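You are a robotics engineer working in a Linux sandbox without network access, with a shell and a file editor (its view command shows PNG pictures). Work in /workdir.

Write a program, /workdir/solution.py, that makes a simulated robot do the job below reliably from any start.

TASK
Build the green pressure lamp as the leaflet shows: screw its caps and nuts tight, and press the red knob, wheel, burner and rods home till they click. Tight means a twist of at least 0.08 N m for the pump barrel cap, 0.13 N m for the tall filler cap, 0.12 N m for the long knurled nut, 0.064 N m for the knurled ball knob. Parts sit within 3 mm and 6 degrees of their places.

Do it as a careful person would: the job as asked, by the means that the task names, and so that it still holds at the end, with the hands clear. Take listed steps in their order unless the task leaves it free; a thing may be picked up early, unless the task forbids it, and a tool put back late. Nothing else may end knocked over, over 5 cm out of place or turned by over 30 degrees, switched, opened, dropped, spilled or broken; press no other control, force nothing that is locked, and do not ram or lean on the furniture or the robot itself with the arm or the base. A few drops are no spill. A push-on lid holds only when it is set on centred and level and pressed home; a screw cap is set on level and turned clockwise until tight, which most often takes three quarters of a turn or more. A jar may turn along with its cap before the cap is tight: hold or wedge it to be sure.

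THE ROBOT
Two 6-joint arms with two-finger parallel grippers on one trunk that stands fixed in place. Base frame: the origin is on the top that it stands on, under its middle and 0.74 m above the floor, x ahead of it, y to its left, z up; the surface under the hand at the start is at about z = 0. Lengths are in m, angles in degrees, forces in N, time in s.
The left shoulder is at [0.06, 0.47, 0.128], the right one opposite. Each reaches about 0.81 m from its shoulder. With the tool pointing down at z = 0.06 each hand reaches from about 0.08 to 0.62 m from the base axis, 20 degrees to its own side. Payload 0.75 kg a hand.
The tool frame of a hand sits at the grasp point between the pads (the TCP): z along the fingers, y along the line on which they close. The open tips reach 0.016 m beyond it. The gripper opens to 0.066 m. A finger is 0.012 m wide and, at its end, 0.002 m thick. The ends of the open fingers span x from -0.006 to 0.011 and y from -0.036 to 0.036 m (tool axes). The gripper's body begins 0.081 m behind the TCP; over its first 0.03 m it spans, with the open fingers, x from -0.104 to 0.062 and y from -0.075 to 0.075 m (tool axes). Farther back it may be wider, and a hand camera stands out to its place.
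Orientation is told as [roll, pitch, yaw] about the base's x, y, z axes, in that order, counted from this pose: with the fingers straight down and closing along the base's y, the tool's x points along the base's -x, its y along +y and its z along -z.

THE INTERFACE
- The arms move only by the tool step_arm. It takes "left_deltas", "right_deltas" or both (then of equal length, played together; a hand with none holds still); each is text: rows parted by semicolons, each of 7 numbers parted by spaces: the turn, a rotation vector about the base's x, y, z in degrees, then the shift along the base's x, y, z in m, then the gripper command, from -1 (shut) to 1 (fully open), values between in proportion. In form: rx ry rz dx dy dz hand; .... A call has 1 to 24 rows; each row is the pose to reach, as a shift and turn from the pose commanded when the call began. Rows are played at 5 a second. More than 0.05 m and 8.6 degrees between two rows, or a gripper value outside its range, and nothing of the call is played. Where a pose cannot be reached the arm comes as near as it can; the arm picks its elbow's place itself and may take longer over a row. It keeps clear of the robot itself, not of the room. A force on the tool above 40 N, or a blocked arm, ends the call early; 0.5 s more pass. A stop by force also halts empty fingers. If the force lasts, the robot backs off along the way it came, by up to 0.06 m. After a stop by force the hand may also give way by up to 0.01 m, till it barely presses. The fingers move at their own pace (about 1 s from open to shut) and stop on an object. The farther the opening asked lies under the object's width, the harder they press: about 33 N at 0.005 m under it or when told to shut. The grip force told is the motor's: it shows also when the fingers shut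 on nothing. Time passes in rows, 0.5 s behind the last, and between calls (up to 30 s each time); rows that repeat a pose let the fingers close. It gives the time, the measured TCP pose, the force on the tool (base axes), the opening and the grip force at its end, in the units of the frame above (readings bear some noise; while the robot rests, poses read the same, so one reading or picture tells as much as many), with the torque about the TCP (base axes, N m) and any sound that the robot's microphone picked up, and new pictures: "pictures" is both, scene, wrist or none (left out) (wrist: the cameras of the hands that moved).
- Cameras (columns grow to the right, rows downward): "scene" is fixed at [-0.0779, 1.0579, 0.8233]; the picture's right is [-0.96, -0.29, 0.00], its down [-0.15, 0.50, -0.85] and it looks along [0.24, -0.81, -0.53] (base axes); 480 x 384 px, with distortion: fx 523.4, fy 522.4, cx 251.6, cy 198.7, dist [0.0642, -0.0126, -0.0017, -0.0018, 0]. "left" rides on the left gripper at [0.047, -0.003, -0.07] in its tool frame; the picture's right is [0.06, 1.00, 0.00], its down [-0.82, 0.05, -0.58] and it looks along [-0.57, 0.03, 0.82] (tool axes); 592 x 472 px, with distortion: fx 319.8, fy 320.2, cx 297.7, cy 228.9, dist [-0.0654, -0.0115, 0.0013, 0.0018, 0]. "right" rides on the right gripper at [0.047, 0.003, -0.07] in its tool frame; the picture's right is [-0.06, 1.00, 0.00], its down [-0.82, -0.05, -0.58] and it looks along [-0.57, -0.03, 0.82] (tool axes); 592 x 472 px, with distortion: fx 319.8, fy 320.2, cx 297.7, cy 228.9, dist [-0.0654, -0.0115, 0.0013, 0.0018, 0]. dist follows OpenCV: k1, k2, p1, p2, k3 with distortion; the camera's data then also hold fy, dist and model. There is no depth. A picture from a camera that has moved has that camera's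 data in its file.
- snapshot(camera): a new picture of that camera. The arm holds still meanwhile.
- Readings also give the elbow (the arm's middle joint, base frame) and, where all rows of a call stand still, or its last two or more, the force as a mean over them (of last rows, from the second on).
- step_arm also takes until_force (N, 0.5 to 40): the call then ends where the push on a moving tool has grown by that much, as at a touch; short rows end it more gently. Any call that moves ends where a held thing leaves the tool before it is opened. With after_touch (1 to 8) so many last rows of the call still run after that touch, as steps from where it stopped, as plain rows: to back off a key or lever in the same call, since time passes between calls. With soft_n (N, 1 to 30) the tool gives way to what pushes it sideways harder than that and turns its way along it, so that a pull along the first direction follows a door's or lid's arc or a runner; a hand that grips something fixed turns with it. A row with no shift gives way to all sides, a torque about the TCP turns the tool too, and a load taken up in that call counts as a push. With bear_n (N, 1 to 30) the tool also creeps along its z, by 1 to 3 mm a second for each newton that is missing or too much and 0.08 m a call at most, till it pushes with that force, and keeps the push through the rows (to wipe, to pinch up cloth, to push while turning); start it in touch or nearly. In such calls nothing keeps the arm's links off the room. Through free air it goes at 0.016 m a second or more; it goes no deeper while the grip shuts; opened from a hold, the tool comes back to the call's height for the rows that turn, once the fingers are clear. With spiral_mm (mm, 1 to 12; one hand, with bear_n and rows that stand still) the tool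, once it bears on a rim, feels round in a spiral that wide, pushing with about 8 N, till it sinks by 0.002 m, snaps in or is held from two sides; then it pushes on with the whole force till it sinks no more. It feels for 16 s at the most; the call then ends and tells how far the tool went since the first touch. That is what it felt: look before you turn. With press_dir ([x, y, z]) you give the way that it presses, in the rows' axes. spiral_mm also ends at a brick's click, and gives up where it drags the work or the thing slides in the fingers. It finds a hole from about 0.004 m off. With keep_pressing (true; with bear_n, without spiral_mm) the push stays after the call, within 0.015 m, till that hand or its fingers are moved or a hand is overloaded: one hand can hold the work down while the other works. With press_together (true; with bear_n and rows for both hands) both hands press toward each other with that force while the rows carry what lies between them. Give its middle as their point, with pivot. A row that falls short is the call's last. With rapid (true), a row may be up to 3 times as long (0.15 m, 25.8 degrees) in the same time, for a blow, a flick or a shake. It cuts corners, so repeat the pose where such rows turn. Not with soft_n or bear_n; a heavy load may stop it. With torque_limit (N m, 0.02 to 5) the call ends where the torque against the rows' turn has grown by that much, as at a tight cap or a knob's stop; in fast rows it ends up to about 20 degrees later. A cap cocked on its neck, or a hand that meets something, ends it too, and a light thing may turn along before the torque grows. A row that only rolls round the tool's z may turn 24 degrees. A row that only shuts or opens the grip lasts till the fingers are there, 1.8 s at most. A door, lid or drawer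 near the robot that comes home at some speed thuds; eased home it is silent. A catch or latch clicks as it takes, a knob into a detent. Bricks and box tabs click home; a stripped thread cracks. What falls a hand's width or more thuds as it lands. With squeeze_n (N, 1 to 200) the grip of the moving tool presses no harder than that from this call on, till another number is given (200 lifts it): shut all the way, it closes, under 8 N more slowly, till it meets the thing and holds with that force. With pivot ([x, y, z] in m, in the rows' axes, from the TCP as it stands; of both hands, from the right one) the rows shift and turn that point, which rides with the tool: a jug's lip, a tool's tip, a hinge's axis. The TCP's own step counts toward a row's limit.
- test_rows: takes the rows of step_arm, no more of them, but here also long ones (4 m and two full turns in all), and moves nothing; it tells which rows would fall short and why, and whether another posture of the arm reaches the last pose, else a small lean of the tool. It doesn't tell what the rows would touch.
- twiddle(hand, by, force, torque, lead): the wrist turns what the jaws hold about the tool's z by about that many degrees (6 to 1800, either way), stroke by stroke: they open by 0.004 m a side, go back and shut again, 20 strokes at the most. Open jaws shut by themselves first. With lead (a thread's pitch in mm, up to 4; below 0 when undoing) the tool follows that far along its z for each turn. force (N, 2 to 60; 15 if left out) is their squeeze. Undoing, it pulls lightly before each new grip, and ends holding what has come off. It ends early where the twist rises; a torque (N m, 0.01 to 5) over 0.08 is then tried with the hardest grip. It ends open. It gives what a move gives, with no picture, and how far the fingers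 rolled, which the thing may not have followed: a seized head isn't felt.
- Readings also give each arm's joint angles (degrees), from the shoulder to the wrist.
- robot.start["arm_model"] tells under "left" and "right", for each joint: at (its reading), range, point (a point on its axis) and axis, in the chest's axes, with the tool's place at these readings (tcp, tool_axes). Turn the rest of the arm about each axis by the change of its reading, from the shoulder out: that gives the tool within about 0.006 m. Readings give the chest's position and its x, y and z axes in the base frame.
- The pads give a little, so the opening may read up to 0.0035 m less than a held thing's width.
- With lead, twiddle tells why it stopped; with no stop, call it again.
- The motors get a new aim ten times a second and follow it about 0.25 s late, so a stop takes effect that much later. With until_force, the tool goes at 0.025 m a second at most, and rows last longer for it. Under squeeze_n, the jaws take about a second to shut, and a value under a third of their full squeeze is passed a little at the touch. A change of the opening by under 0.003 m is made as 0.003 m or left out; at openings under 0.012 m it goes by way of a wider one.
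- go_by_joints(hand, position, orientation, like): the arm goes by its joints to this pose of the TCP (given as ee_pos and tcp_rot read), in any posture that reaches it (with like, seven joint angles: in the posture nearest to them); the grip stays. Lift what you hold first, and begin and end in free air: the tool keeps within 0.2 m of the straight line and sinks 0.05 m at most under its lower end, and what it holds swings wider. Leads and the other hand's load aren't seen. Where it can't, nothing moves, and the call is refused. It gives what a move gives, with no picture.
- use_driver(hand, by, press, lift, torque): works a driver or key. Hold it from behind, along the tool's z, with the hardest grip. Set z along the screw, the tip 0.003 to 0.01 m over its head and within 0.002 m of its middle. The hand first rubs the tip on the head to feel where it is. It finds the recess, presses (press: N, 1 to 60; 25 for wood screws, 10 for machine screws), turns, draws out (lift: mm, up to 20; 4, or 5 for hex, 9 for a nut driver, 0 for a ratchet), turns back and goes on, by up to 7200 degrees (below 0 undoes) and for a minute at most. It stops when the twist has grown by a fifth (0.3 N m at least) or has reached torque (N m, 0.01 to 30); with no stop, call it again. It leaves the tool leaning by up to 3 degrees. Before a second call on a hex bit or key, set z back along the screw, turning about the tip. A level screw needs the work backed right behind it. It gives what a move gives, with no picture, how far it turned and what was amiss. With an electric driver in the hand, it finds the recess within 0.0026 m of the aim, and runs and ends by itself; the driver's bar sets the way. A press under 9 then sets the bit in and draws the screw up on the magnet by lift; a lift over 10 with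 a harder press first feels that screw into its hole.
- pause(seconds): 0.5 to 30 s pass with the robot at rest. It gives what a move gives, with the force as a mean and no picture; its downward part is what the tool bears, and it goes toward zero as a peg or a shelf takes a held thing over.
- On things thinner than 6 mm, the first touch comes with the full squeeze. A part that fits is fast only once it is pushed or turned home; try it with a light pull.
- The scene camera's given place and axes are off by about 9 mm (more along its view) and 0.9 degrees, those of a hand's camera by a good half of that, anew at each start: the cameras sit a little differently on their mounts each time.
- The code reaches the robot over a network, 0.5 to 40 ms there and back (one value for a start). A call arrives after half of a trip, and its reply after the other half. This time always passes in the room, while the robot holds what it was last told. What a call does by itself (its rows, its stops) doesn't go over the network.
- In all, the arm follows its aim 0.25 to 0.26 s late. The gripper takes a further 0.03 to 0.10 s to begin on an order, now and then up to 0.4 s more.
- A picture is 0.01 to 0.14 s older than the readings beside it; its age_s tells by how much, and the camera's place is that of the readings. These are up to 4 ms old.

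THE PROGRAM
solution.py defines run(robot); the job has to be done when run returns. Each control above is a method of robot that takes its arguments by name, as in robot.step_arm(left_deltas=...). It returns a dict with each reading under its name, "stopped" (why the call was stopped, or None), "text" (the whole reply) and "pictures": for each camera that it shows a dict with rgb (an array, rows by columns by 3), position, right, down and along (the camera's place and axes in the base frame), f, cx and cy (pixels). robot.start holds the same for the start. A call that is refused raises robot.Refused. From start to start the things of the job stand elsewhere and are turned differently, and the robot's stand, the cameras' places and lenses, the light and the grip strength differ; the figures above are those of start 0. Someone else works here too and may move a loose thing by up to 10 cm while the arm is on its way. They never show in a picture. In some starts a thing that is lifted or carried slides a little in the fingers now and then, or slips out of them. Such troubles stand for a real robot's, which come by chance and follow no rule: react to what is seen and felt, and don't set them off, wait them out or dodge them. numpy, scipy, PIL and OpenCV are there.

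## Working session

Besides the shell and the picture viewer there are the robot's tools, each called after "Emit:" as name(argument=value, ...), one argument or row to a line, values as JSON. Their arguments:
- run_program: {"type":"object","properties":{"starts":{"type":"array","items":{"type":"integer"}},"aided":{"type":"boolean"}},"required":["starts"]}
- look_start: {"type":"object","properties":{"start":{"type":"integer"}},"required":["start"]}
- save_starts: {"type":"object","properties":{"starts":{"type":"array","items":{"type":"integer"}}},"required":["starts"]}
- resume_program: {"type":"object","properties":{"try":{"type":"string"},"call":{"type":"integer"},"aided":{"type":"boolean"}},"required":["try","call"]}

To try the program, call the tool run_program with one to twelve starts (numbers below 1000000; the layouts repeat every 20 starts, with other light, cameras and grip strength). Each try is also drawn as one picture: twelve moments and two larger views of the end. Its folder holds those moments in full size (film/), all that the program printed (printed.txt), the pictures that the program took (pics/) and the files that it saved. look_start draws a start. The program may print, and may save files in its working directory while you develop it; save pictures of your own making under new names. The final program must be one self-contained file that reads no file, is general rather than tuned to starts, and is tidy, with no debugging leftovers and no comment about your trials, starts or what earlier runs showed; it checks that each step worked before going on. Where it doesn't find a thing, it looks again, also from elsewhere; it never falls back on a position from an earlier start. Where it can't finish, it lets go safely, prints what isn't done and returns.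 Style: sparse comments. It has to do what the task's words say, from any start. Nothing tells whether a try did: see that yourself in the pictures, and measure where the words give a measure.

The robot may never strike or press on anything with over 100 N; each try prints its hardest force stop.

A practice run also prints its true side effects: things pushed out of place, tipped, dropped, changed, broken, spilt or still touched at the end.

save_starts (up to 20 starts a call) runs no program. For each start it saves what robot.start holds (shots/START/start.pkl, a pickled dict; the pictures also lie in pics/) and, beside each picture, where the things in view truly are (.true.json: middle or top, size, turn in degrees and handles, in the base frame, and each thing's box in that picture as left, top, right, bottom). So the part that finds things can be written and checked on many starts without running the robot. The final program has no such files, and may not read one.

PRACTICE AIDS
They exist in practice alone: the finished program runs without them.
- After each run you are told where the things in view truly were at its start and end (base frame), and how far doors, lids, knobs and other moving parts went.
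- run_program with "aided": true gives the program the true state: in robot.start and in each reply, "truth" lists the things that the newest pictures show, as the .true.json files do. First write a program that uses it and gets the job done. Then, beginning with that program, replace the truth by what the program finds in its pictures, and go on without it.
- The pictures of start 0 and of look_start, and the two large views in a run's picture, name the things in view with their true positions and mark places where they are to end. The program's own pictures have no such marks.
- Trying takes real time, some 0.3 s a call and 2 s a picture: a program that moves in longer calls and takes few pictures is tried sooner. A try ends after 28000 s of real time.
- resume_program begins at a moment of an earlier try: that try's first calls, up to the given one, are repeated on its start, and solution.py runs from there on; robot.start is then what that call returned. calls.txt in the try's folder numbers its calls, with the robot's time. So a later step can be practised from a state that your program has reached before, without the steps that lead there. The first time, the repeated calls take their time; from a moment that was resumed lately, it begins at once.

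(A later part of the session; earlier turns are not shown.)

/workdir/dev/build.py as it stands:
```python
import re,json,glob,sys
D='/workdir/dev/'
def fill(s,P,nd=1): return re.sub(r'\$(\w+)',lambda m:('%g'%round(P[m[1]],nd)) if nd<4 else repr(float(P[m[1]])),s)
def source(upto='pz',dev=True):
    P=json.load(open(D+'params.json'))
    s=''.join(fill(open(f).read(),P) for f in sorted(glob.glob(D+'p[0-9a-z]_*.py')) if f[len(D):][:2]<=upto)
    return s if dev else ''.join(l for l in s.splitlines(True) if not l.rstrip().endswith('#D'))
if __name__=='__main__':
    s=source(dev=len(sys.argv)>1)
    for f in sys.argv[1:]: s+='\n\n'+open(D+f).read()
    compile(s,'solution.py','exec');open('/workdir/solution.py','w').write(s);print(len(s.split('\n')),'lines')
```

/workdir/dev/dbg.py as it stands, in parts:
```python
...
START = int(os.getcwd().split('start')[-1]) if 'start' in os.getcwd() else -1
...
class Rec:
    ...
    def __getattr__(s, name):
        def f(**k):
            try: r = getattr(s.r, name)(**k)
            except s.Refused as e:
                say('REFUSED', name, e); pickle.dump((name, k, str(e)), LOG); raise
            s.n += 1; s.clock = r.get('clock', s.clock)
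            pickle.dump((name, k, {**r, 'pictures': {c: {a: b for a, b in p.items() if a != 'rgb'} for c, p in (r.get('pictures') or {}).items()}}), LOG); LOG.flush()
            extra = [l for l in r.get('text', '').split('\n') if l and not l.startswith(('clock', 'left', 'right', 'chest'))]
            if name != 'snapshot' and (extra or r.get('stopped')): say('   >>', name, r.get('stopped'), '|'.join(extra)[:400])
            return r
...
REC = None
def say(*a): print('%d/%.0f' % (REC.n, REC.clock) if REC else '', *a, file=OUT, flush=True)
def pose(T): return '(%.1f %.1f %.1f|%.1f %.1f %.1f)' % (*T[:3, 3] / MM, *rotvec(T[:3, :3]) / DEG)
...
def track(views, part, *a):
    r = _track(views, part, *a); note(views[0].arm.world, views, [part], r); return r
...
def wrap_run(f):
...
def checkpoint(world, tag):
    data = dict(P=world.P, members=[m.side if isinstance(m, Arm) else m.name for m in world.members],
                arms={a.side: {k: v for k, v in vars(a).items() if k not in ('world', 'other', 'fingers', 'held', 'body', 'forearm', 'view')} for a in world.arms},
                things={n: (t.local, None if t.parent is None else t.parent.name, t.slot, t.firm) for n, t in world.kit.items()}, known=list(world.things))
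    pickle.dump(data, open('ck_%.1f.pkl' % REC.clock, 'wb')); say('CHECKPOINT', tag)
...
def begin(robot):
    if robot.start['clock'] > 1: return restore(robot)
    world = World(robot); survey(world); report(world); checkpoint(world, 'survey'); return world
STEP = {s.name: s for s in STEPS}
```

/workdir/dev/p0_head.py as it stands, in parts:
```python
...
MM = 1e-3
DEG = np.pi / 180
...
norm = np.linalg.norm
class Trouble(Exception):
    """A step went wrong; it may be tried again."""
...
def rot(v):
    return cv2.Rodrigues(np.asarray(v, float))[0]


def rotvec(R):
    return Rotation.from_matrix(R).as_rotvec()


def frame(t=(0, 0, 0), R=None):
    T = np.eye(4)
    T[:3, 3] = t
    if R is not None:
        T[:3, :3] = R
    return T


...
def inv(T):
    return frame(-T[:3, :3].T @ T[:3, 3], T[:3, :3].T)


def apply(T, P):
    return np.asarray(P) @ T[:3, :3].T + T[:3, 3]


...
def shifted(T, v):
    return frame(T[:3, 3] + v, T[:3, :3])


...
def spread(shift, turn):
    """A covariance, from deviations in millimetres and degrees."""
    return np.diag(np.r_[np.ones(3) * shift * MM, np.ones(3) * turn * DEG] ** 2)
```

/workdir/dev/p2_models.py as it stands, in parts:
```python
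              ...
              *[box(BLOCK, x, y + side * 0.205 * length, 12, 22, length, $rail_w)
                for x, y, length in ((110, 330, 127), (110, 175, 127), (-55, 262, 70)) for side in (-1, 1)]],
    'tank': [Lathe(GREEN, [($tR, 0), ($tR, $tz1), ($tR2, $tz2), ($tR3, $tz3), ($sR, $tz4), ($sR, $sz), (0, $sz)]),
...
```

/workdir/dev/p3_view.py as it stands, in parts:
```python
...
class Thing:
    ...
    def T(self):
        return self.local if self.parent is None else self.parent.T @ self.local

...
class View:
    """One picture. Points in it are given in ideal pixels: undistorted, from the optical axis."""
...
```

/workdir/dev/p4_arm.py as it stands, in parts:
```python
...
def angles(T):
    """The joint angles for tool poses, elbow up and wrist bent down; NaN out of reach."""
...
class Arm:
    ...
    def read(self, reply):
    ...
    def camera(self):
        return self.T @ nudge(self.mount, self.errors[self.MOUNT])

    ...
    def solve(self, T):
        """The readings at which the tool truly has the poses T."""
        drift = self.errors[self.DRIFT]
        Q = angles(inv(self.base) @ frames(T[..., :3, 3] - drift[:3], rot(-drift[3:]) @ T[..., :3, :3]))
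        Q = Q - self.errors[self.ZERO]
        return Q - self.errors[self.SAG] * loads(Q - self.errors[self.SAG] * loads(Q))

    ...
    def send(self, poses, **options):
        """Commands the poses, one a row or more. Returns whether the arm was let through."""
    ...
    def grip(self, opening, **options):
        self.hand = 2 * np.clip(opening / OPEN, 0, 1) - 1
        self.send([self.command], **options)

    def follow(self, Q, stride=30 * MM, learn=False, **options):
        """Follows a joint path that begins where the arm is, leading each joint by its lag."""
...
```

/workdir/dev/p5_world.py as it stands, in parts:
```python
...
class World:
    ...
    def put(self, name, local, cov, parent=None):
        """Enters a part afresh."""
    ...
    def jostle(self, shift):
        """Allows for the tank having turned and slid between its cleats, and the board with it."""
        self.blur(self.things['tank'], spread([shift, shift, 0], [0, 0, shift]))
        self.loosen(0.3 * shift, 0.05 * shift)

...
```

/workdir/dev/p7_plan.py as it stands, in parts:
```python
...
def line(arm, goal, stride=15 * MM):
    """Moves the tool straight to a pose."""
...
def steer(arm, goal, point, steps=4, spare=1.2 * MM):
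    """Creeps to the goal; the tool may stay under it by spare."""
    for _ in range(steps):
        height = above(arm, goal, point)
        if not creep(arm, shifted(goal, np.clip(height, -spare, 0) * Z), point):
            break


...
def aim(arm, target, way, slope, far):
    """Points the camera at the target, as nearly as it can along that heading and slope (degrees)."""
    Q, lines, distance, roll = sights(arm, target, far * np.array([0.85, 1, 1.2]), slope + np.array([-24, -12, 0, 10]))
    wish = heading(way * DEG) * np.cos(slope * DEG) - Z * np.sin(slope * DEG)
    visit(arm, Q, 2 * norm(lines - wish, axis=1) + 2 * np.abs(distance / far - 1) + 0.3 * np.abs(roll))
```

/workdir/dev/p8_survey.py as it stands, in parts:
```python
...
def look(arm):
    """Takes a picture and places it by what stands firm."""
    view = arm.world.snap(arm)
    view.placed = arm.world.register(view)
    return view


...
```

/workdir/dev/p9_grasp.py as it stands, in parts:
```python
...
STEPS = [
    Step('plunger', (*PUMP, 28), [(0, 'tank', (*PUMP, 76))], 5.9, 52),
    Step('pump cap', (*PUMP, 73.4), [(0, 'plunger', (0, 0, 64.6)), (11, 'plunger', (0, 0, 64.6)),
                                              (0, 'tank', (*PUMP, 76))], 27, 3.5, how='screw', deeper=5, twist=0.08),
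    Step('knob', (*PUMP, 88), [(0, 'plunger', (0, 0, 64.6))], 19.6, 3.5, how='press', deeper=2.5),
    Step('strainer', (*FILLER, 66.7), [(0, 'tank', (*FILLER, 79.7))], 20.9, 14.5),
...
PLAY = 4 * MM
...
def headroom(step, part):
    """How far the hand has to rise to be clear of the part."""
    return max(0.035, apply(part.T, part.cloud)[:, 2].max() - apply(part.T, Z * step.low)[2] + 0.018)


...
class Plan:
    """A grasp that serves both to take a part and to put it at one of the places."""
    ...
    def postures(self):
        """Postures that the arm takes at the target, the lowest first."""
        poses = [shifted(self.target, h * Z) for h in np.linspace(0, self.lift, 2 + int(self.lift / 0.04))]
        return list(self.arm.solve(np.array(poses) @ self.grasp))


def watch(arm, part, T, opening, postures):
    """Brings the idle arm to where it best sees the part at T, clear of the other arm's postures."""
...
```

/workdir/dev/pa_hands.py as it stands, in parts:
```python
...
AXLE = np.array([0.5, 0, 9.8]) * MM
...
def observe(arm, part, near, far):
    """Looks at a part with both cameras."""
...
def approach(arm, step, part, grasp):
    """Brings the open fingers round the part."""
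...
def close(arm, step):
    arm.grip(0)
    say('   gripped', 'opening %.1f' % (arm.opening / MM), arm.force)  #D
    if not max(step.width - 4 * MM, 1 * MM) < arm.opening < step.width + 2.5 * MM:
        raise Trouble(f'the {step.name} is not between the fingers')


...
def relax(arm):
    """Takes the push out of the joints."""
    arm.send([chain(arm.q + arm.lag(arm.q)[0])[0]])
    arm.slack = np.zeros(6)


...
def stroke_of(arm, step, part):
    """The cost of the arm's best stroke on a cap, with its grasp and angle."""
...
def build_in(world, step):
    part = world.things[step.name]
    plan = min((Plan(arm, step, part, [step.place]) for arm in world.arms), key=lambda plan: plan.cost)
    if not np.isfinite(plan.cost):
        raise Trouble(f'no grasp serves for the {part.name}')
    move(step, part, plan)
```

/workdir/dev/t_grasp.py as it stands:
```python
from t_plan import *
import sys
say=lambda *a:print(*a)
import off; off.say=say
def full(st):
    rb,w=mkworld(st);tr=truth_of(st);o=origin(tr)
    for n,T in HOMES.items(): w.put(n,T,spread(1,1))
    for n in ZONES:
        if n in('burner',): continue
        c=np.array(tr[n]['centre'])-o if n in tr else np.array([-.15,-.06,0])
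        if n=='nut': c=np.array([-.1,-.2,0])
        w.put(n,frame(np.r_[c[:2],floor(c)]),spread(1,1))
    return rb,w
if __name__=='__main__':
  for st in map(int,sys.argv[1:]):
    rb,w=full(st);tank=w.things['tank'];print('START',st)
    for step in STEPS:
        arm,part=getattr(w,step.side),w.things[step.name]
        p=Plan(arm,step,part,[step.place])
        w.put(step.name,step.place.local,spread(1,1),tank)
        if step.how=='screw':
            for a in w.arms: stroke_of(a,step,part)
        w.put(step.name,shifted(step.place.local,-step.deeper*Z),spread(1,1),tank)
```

View /tmp/a.png

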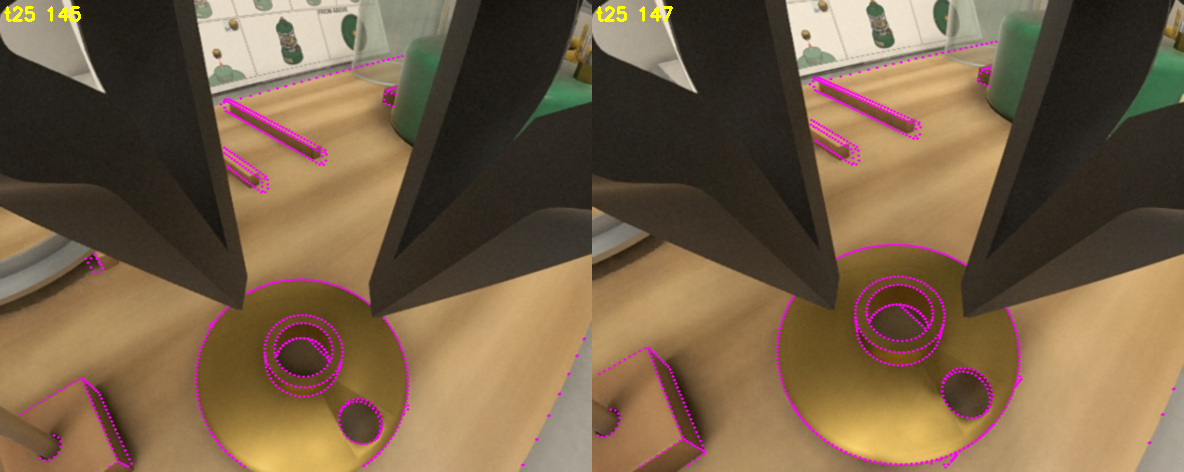

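```bash
cd /workdir/dev; sed -i 's/((110, 330, 127), (110, 175, 127), (-55, 262, 70))/((110, 330, 127), (110, 175, 119), (-55, 262, 60))/' p2_models.py
python - <<'E'
from edit_tools import * if False else None
E
cat > ed.py <<'E'
def sub(f,a,b,n=1):
    s=open(f).read(); assert s.count(a)>=1,(f,a); open(f,'w').write(s.replace(a,b) if n==0 else s.replace(a,b,n))
def between(f,a,b,new):
    s=open(f).read(); i=s.index(a); j=s.index(b,i) if b else len(s); open(f,'w').write(s[:i]+new+s[j:])
E
python - <<'E'
from ed import *
between('pa_hands.py','def circle(','def stroke_of','''def roll(arm, angle, **options):
    """Turns the last joint alone; returns whether it was let through."""
    steps = np.linspace(0, angle, 2 + int(abs(angle) / (8 * DEG)))[1:]
    return arm.send([arm.command @ frame(R=rot(Z * a)) for a in steps], **options)


def circle(arm, axis, start, angles_, **options):
    """Turns the tool clockwise about the upright line through the point axis, between two angles from the pose start."""
    turns = np.linspace(*angles_, 2 + int(np.ptp(angles_) / (3 * DEG)))
    Q = arm.solve(np.array([frame(axis, rot(-Z * a)) @ shifted(start, -axis) for a in turns]))
    if not np.isfinite(Q).all():
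        raise Trouble(f'the {arm.side} arm cannot turn that far')
    return arm.follow(Q + np.linspace(arm.q - Q[0], 0, len(Q)), **options)


''')
E
cat > exp6.py <<'E'
def tighten_exp(world, step, mode, strokes=9):
    part = world.things[step.name]
    cost, arm, grasp, angle = min((stroke_of(a, step, part) for a in world.arms), key=lambda r: r[0])
    start = part.T @ grasp
    sweep = [arm.solve(part.T @ frame(R=rot(-Z * a)) @ grasp) for a in np.linspace(0, angle, 7)] + [arm.solve(shifted(start, headroom(step, part) * Z))]
    watch(arm.other, part, part.T, step.width, sweep)
    approach(arm, step, part, grasp)
    straight, after = start[2, 2] < -0.995, 0
    for stroke in range(strokes):
        close(arm, step)
        axis, start, q6 = part.T[:3, 3], arm.T, arm.q[5]
        n = int(angle / ((30 if straight else 15) * DEG) + .5) if mode == 'A' else 1
        opt = {} if mode == 'A' else dict(torque_limit=1.5 * step.twist)
        for k in range(n):
            ok = roll(arm, angle / n, **opt) if straight else circle(arm, axis, start, (k * angle / n, (k + 1) * angle / n), **opt)
            say('     turn', ok, 'q6 %.1f' % (arm.q[5] / DEG), apply(arm.T, AXLE) / MM, arm.force, 'Mz %.2f Mtool %.2f' % (arm.moment[2], arm.moment @ arm.reading[:3, 2]), (angles(arm.command) - arm.q) / DEG, 'op %.1f' % (arm.opening / MM), world.sounds)
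        after += (not ok) or (straight and (angles(arm.command) - arm.q)[5] > 1.3 * DEG)
        done = -rotvec(arm.T[:3, :3] @ start[:3, :3].T)[2] if not straight else arm.q[5] - q6
        relax(arm)
        arm.grip(step.width + 1.5 * PLAY)
        world.jostle(1)
        observe(arm, part, spread([.2, .2, .8], [.3, .3, 0]), spread([2, 2, 2], [2, 2, 0]))
        say('   stroke', stroke, pose(part.local), 'tank', pose(world.things['tank'].T))
        if after >= 3: break
        roll(arm, -done) if straight else circle(arm, axis, start, (done, 0))
        steer(arm, shifted(part.T @ grasp, -1 * MM * Z), AXLE, 3)
    line(arm, shifted(arm.T, headroom(step, part) * Z))
    observe(arm, part, spread(.5, 1), spread(3, 3))

def nut_looks(world):
    if 'nut' not in world.things: return
    nut = world.things['nut']; c = apply(nut.T, Z * 15 * MM); a = np.arctan2(nut.T[1, 2], nut.T[0, 2]) / DEG
    for way in (a, a + 180):
        try:
            aim(world.right, c, way, 35, 0.15); v = look(world.right); track([v], nut, spread(1, 2), spread(4, 6)); say('NUT', REC.n, pose(nut.T), (inv(nut.T) @ v.T)[:3, 3] / MM)
        except Trouble as t: say(t)

def run(robot):
    world = begin(robot)
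    P = ['collar', 'plate', 'baffle', 'generator', 'burner', 'rod 1', 'rod 2', 'rod 3', 'rod 4', 'globe', 'ring', 'hood', 'ball']
    names, mode = {20: (['plunger', 'pump cap', 'knob'], 'A'), 22: (['strainer', 'filler cap'], 'A'), 24: (['strainer', 'wheel', 'filler cap'], 'B'),
                   27: (['plunger', 'pump cap', 'knob'], 'B'), 28: (P, 'A'), 21: (P, 'B')}[START]
    if names != P: nut_looks(world)
    for n in names:
        say('STEP', n); build_in(world, STEP[n]); checkpoint(world, n)
        if STEP[n].how == 'screw': tighten_exp(world, STEP[n], mode); checkpoint(world, n + ' tight')
run = wrap_run(run)
E
cat > t_watch.py <<'E'
from t_grasp import *
rb,w=full(1)
for a in w.arms: a.view=View(rb.start['pictures'][a.side],a.camera(),a.wood)
for step in STEPS[:8]:
    part=w.things[step.name];t0=time.time()
    plan=min((Plan(arm, step, part, [step.place]) for arm in w.arms), key=lambda plan: plan.cost);arm=plan.arm
    t1=time.time();watch(arm.other,part,plan.target,step.width,plan.postures())
    d=plan.target[:3,3]-arm.other.camera()[:3,3];print('   %.1f %.1f s'%(t1-t0,time.time()-t1),'way %.0f slope %.0f far %.0f'%(np.arctan2(d[1],d[0])/DEG,np.arcsin(-d[2]/norm(d))/DEG,norm(d)*1e3),'tool y',(plan.target@plan.grasp)[:3,1])
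    w.put(step.name,step.place.local,spread(1,1),w.things['tank'])
E
OMP_NUM_THREADS=1 python t_watch.py; python build.py dbg.py exp6.py
```

```text
  plan plunger right cost 1.8 = 0.3 + 1.5 lean -10 turn 0>180 wall 0 [  55.64   23.13   81.59   -8.79   69.82 -121.72]
  watch 52 best 5.81 own 0.16 far 0.26
1814 lines  File "<stdin>", line 1
    from edit_tools import * if False else None
                             ^^
SyntaxError: invalid syntax
Traceback (most recent call last):
  File "<string>", line 717, in anchor
  File "<string>", line 776, in call
AttributeError: 'Sim' object has no attribute 'go_by_joints'

During handling of the above exception, another exception occurred:

Traceback (most recent call last):
  File "/workdir/dev/t_watch.py", line 7, in <module>
    t1=time.time();watch(arm.other,part,plan.target,step.width,plan.postures())
                   ~~~~~^^^^^^^^^^^^^^^^^^^^^^^^^^^^^^^^^^^^^^^^^^^^^^^^^^^^^^^
  File "<string>", line 1487, in watch
  File "<string>", line 1186, in travel
  File "<string>", line 719, in anchor
AttributeError: 'Sim' object has no attribute 'Refused'
```

```bash
cd /workdir/dev; ls -la; wc -l p*.py dbg.py exp6.py
```

```text
total 80232
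drwxr-xr-x 3 agent agent     4096 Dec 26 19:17 .
drwxr-xr-x 7 agent agent     4096 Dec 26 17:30 ..
drwxr-xr-x 2 agent agent     4096 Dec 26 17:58 __pycache__
-rw-r--r-- 1 agent agent      238 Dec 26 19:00 an1.py
-rw-r--r-- 1 agent agent     1796 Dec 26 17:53 armfit.py
-rw-r--r-- 1 agent agent     1096 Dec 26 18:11 armfit2.py
-rw-r--r-- 1 agent agent     3503 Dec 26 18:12 ba.py
-rw-r--r-- 1 agent agent    17500 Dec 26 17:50 ba11.pkl
-rw-r--r-- 1 agent agent    43896 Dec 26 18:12 ba2.pkl
-rw-r--r-- 1 agent agent     1660 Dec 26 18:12 ba2.py
-rw-r--r-- 1 agent agent      778 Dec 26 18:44 ba3.py
-rw-r--r-- 1 agent agent      660 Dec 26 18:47 build.py
-rw-r--r-- 1 agent agent 40823759 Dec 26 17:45 cams11.pkl
-rw-r--r-- 1 agent agent     1311 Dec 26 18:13 col.py
-rw-r--r-- 1 agent agent     1550 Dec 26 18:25 col2.py
-rw-r--r-- 1 agent agent      908 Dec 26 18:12 crops.py
-rw-r--r-- 1 agent agent     6158 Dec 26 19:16 dbg.py
-rw-r--r-- 1 agent agent      262 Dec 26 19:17 ed.py
-rw-r--r-- 1 agent agent     3129 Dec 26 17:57 exp1.py
-rw-r--r-- 1 agent agent     2031 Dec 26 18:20 exp2.py
-rw-r--r-- 1 agent agent      629 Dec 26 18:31 exp3.py
-rw-r--r-- 1 agent agent      298 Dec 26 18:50 exp4.py
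-rw-r--r-- 1 agent agent     2417 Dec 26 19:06 exp5.py
-rw-r--r-- 1 agent agent     3018 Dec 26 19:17 exp6.py
-rw-r--r-- 1 agent agent     2709 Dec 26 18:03 fing0.py
-rw-r--r-- 1 agent agent     1109 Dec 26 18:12 fing1.py
-rw-r--r-- 1 agent agent     5038 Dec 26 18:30 found.pkl
-rw-r--r-- 1 agent agent     1556 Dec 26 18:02 fric.py
-rw-r--r-- 1 agent agent     1109 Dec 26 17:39 kin.py
-rw-r--r-- 1 agent agent     2463 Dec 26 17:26 lib0.py
-rw-r--r-- 1 agent agent     2998 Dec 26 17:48 measure.py
-rw-r--r-- 1 agent agent     5697 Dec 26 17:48 models0.py
-rw-r--r-- 1 agent agent     4983 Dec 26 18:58 off.py
-rw-r--r-- 1 agent agent     9084 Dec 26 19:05 old_p9.txt
-rw-r--r-- 1 agent agent     8045 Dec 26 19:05 old_pa.txt
-rw-r--r-- 1 agent agent     2390 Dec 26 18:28 p0_head.py
-rw-r--r-- 1 agent agent     6300 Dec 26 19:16 p1_shapes.py
-rw-r--r-- 1 agent agent     6891 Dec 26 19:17 p2_models.py
-rw-r--r-- 1 agent agent     8812 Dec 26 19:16 p3_view.py
-rw-r--r-- 1 agent agent    11174 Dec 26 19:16 p4_arm.py
-rw-r--r-- 1 agent agent     8102 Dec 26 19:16 p5_world.py
-rw-r--r-- 1 agent agent     8764 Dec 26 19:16 p6_find.py
-rw-r--r-- 1 agent agent    11485 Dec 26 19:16 p7_plan.py
-rw-r--r-- 1 agent agent     1948 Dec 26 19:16 p8_survey.py
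-rw-r--r-- 1 agent agent    10172 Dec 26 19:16 p9_grasp.py
-rw-r--r-- 1 agent agent     7728 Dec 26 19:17 pa_hands.py
-rw-r--r-- 1 agent agent     2487 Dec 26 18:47 params.json
-rw-r--r-- 1 agent agent     2648 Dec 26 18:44 params_ba.json
-rw-r--r-- 1 agent agent    94071 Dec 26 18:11 reg.pkl
-rw-r--r-- 1 agent agent     1475 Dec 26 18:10 reg.py
-rw-r--r-- 1 agent agent     4851 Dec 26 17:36 sfm.py
-rw-r--r-- 1 agent agent 40840107 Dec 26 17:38 sfm11.pkl
-rw-r--r-- 1 agent agent      518 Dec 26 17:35 sheet.py
-rw-r--r-- 1 agent agent     1262 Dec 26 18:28 t_find.py
-rw-r--r-- 1 agent agent      917 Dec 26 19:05 t_grasp.py
-rw-r--r-- 1 agent agent      894 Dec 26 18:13 t_lock.py
-rw-r--r-- 1 agent agent     1741 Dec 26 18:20 t_plan.py
-rw-r--r-- 1 agent agent     1169 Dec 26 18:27 t_reg.py
-rw-r--r-- 1 agent agent      816 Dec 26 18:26 t_reg2.py
-rw-r--r-- 1 agent agent      673 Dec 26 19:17 t_watch.py
-rw-r--r-- 1 agent agent      249 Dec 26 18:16 v1.py
-rw-r--r-- 1 agent agent      315 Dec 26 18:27 v2.py
-rw-r--r-- 1 agent agent      832 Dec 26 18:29 v3.py
-rw-r--r-- 1 agent agent      253 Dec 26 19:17 v4.py
  101 p0_head.py
  117 p1_shapes.py
   96 p2_models.py
  183 p3_view.py
  224 p4_arm.py
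  169 p5_world.py
  161 p6_find.py
  218 p7_plan.py
   47 p8_survey.py
  171 p9_grasp.py
  188 pa_hands.py
   87 dbg.py
   47 exp6.py
 1809 total
```

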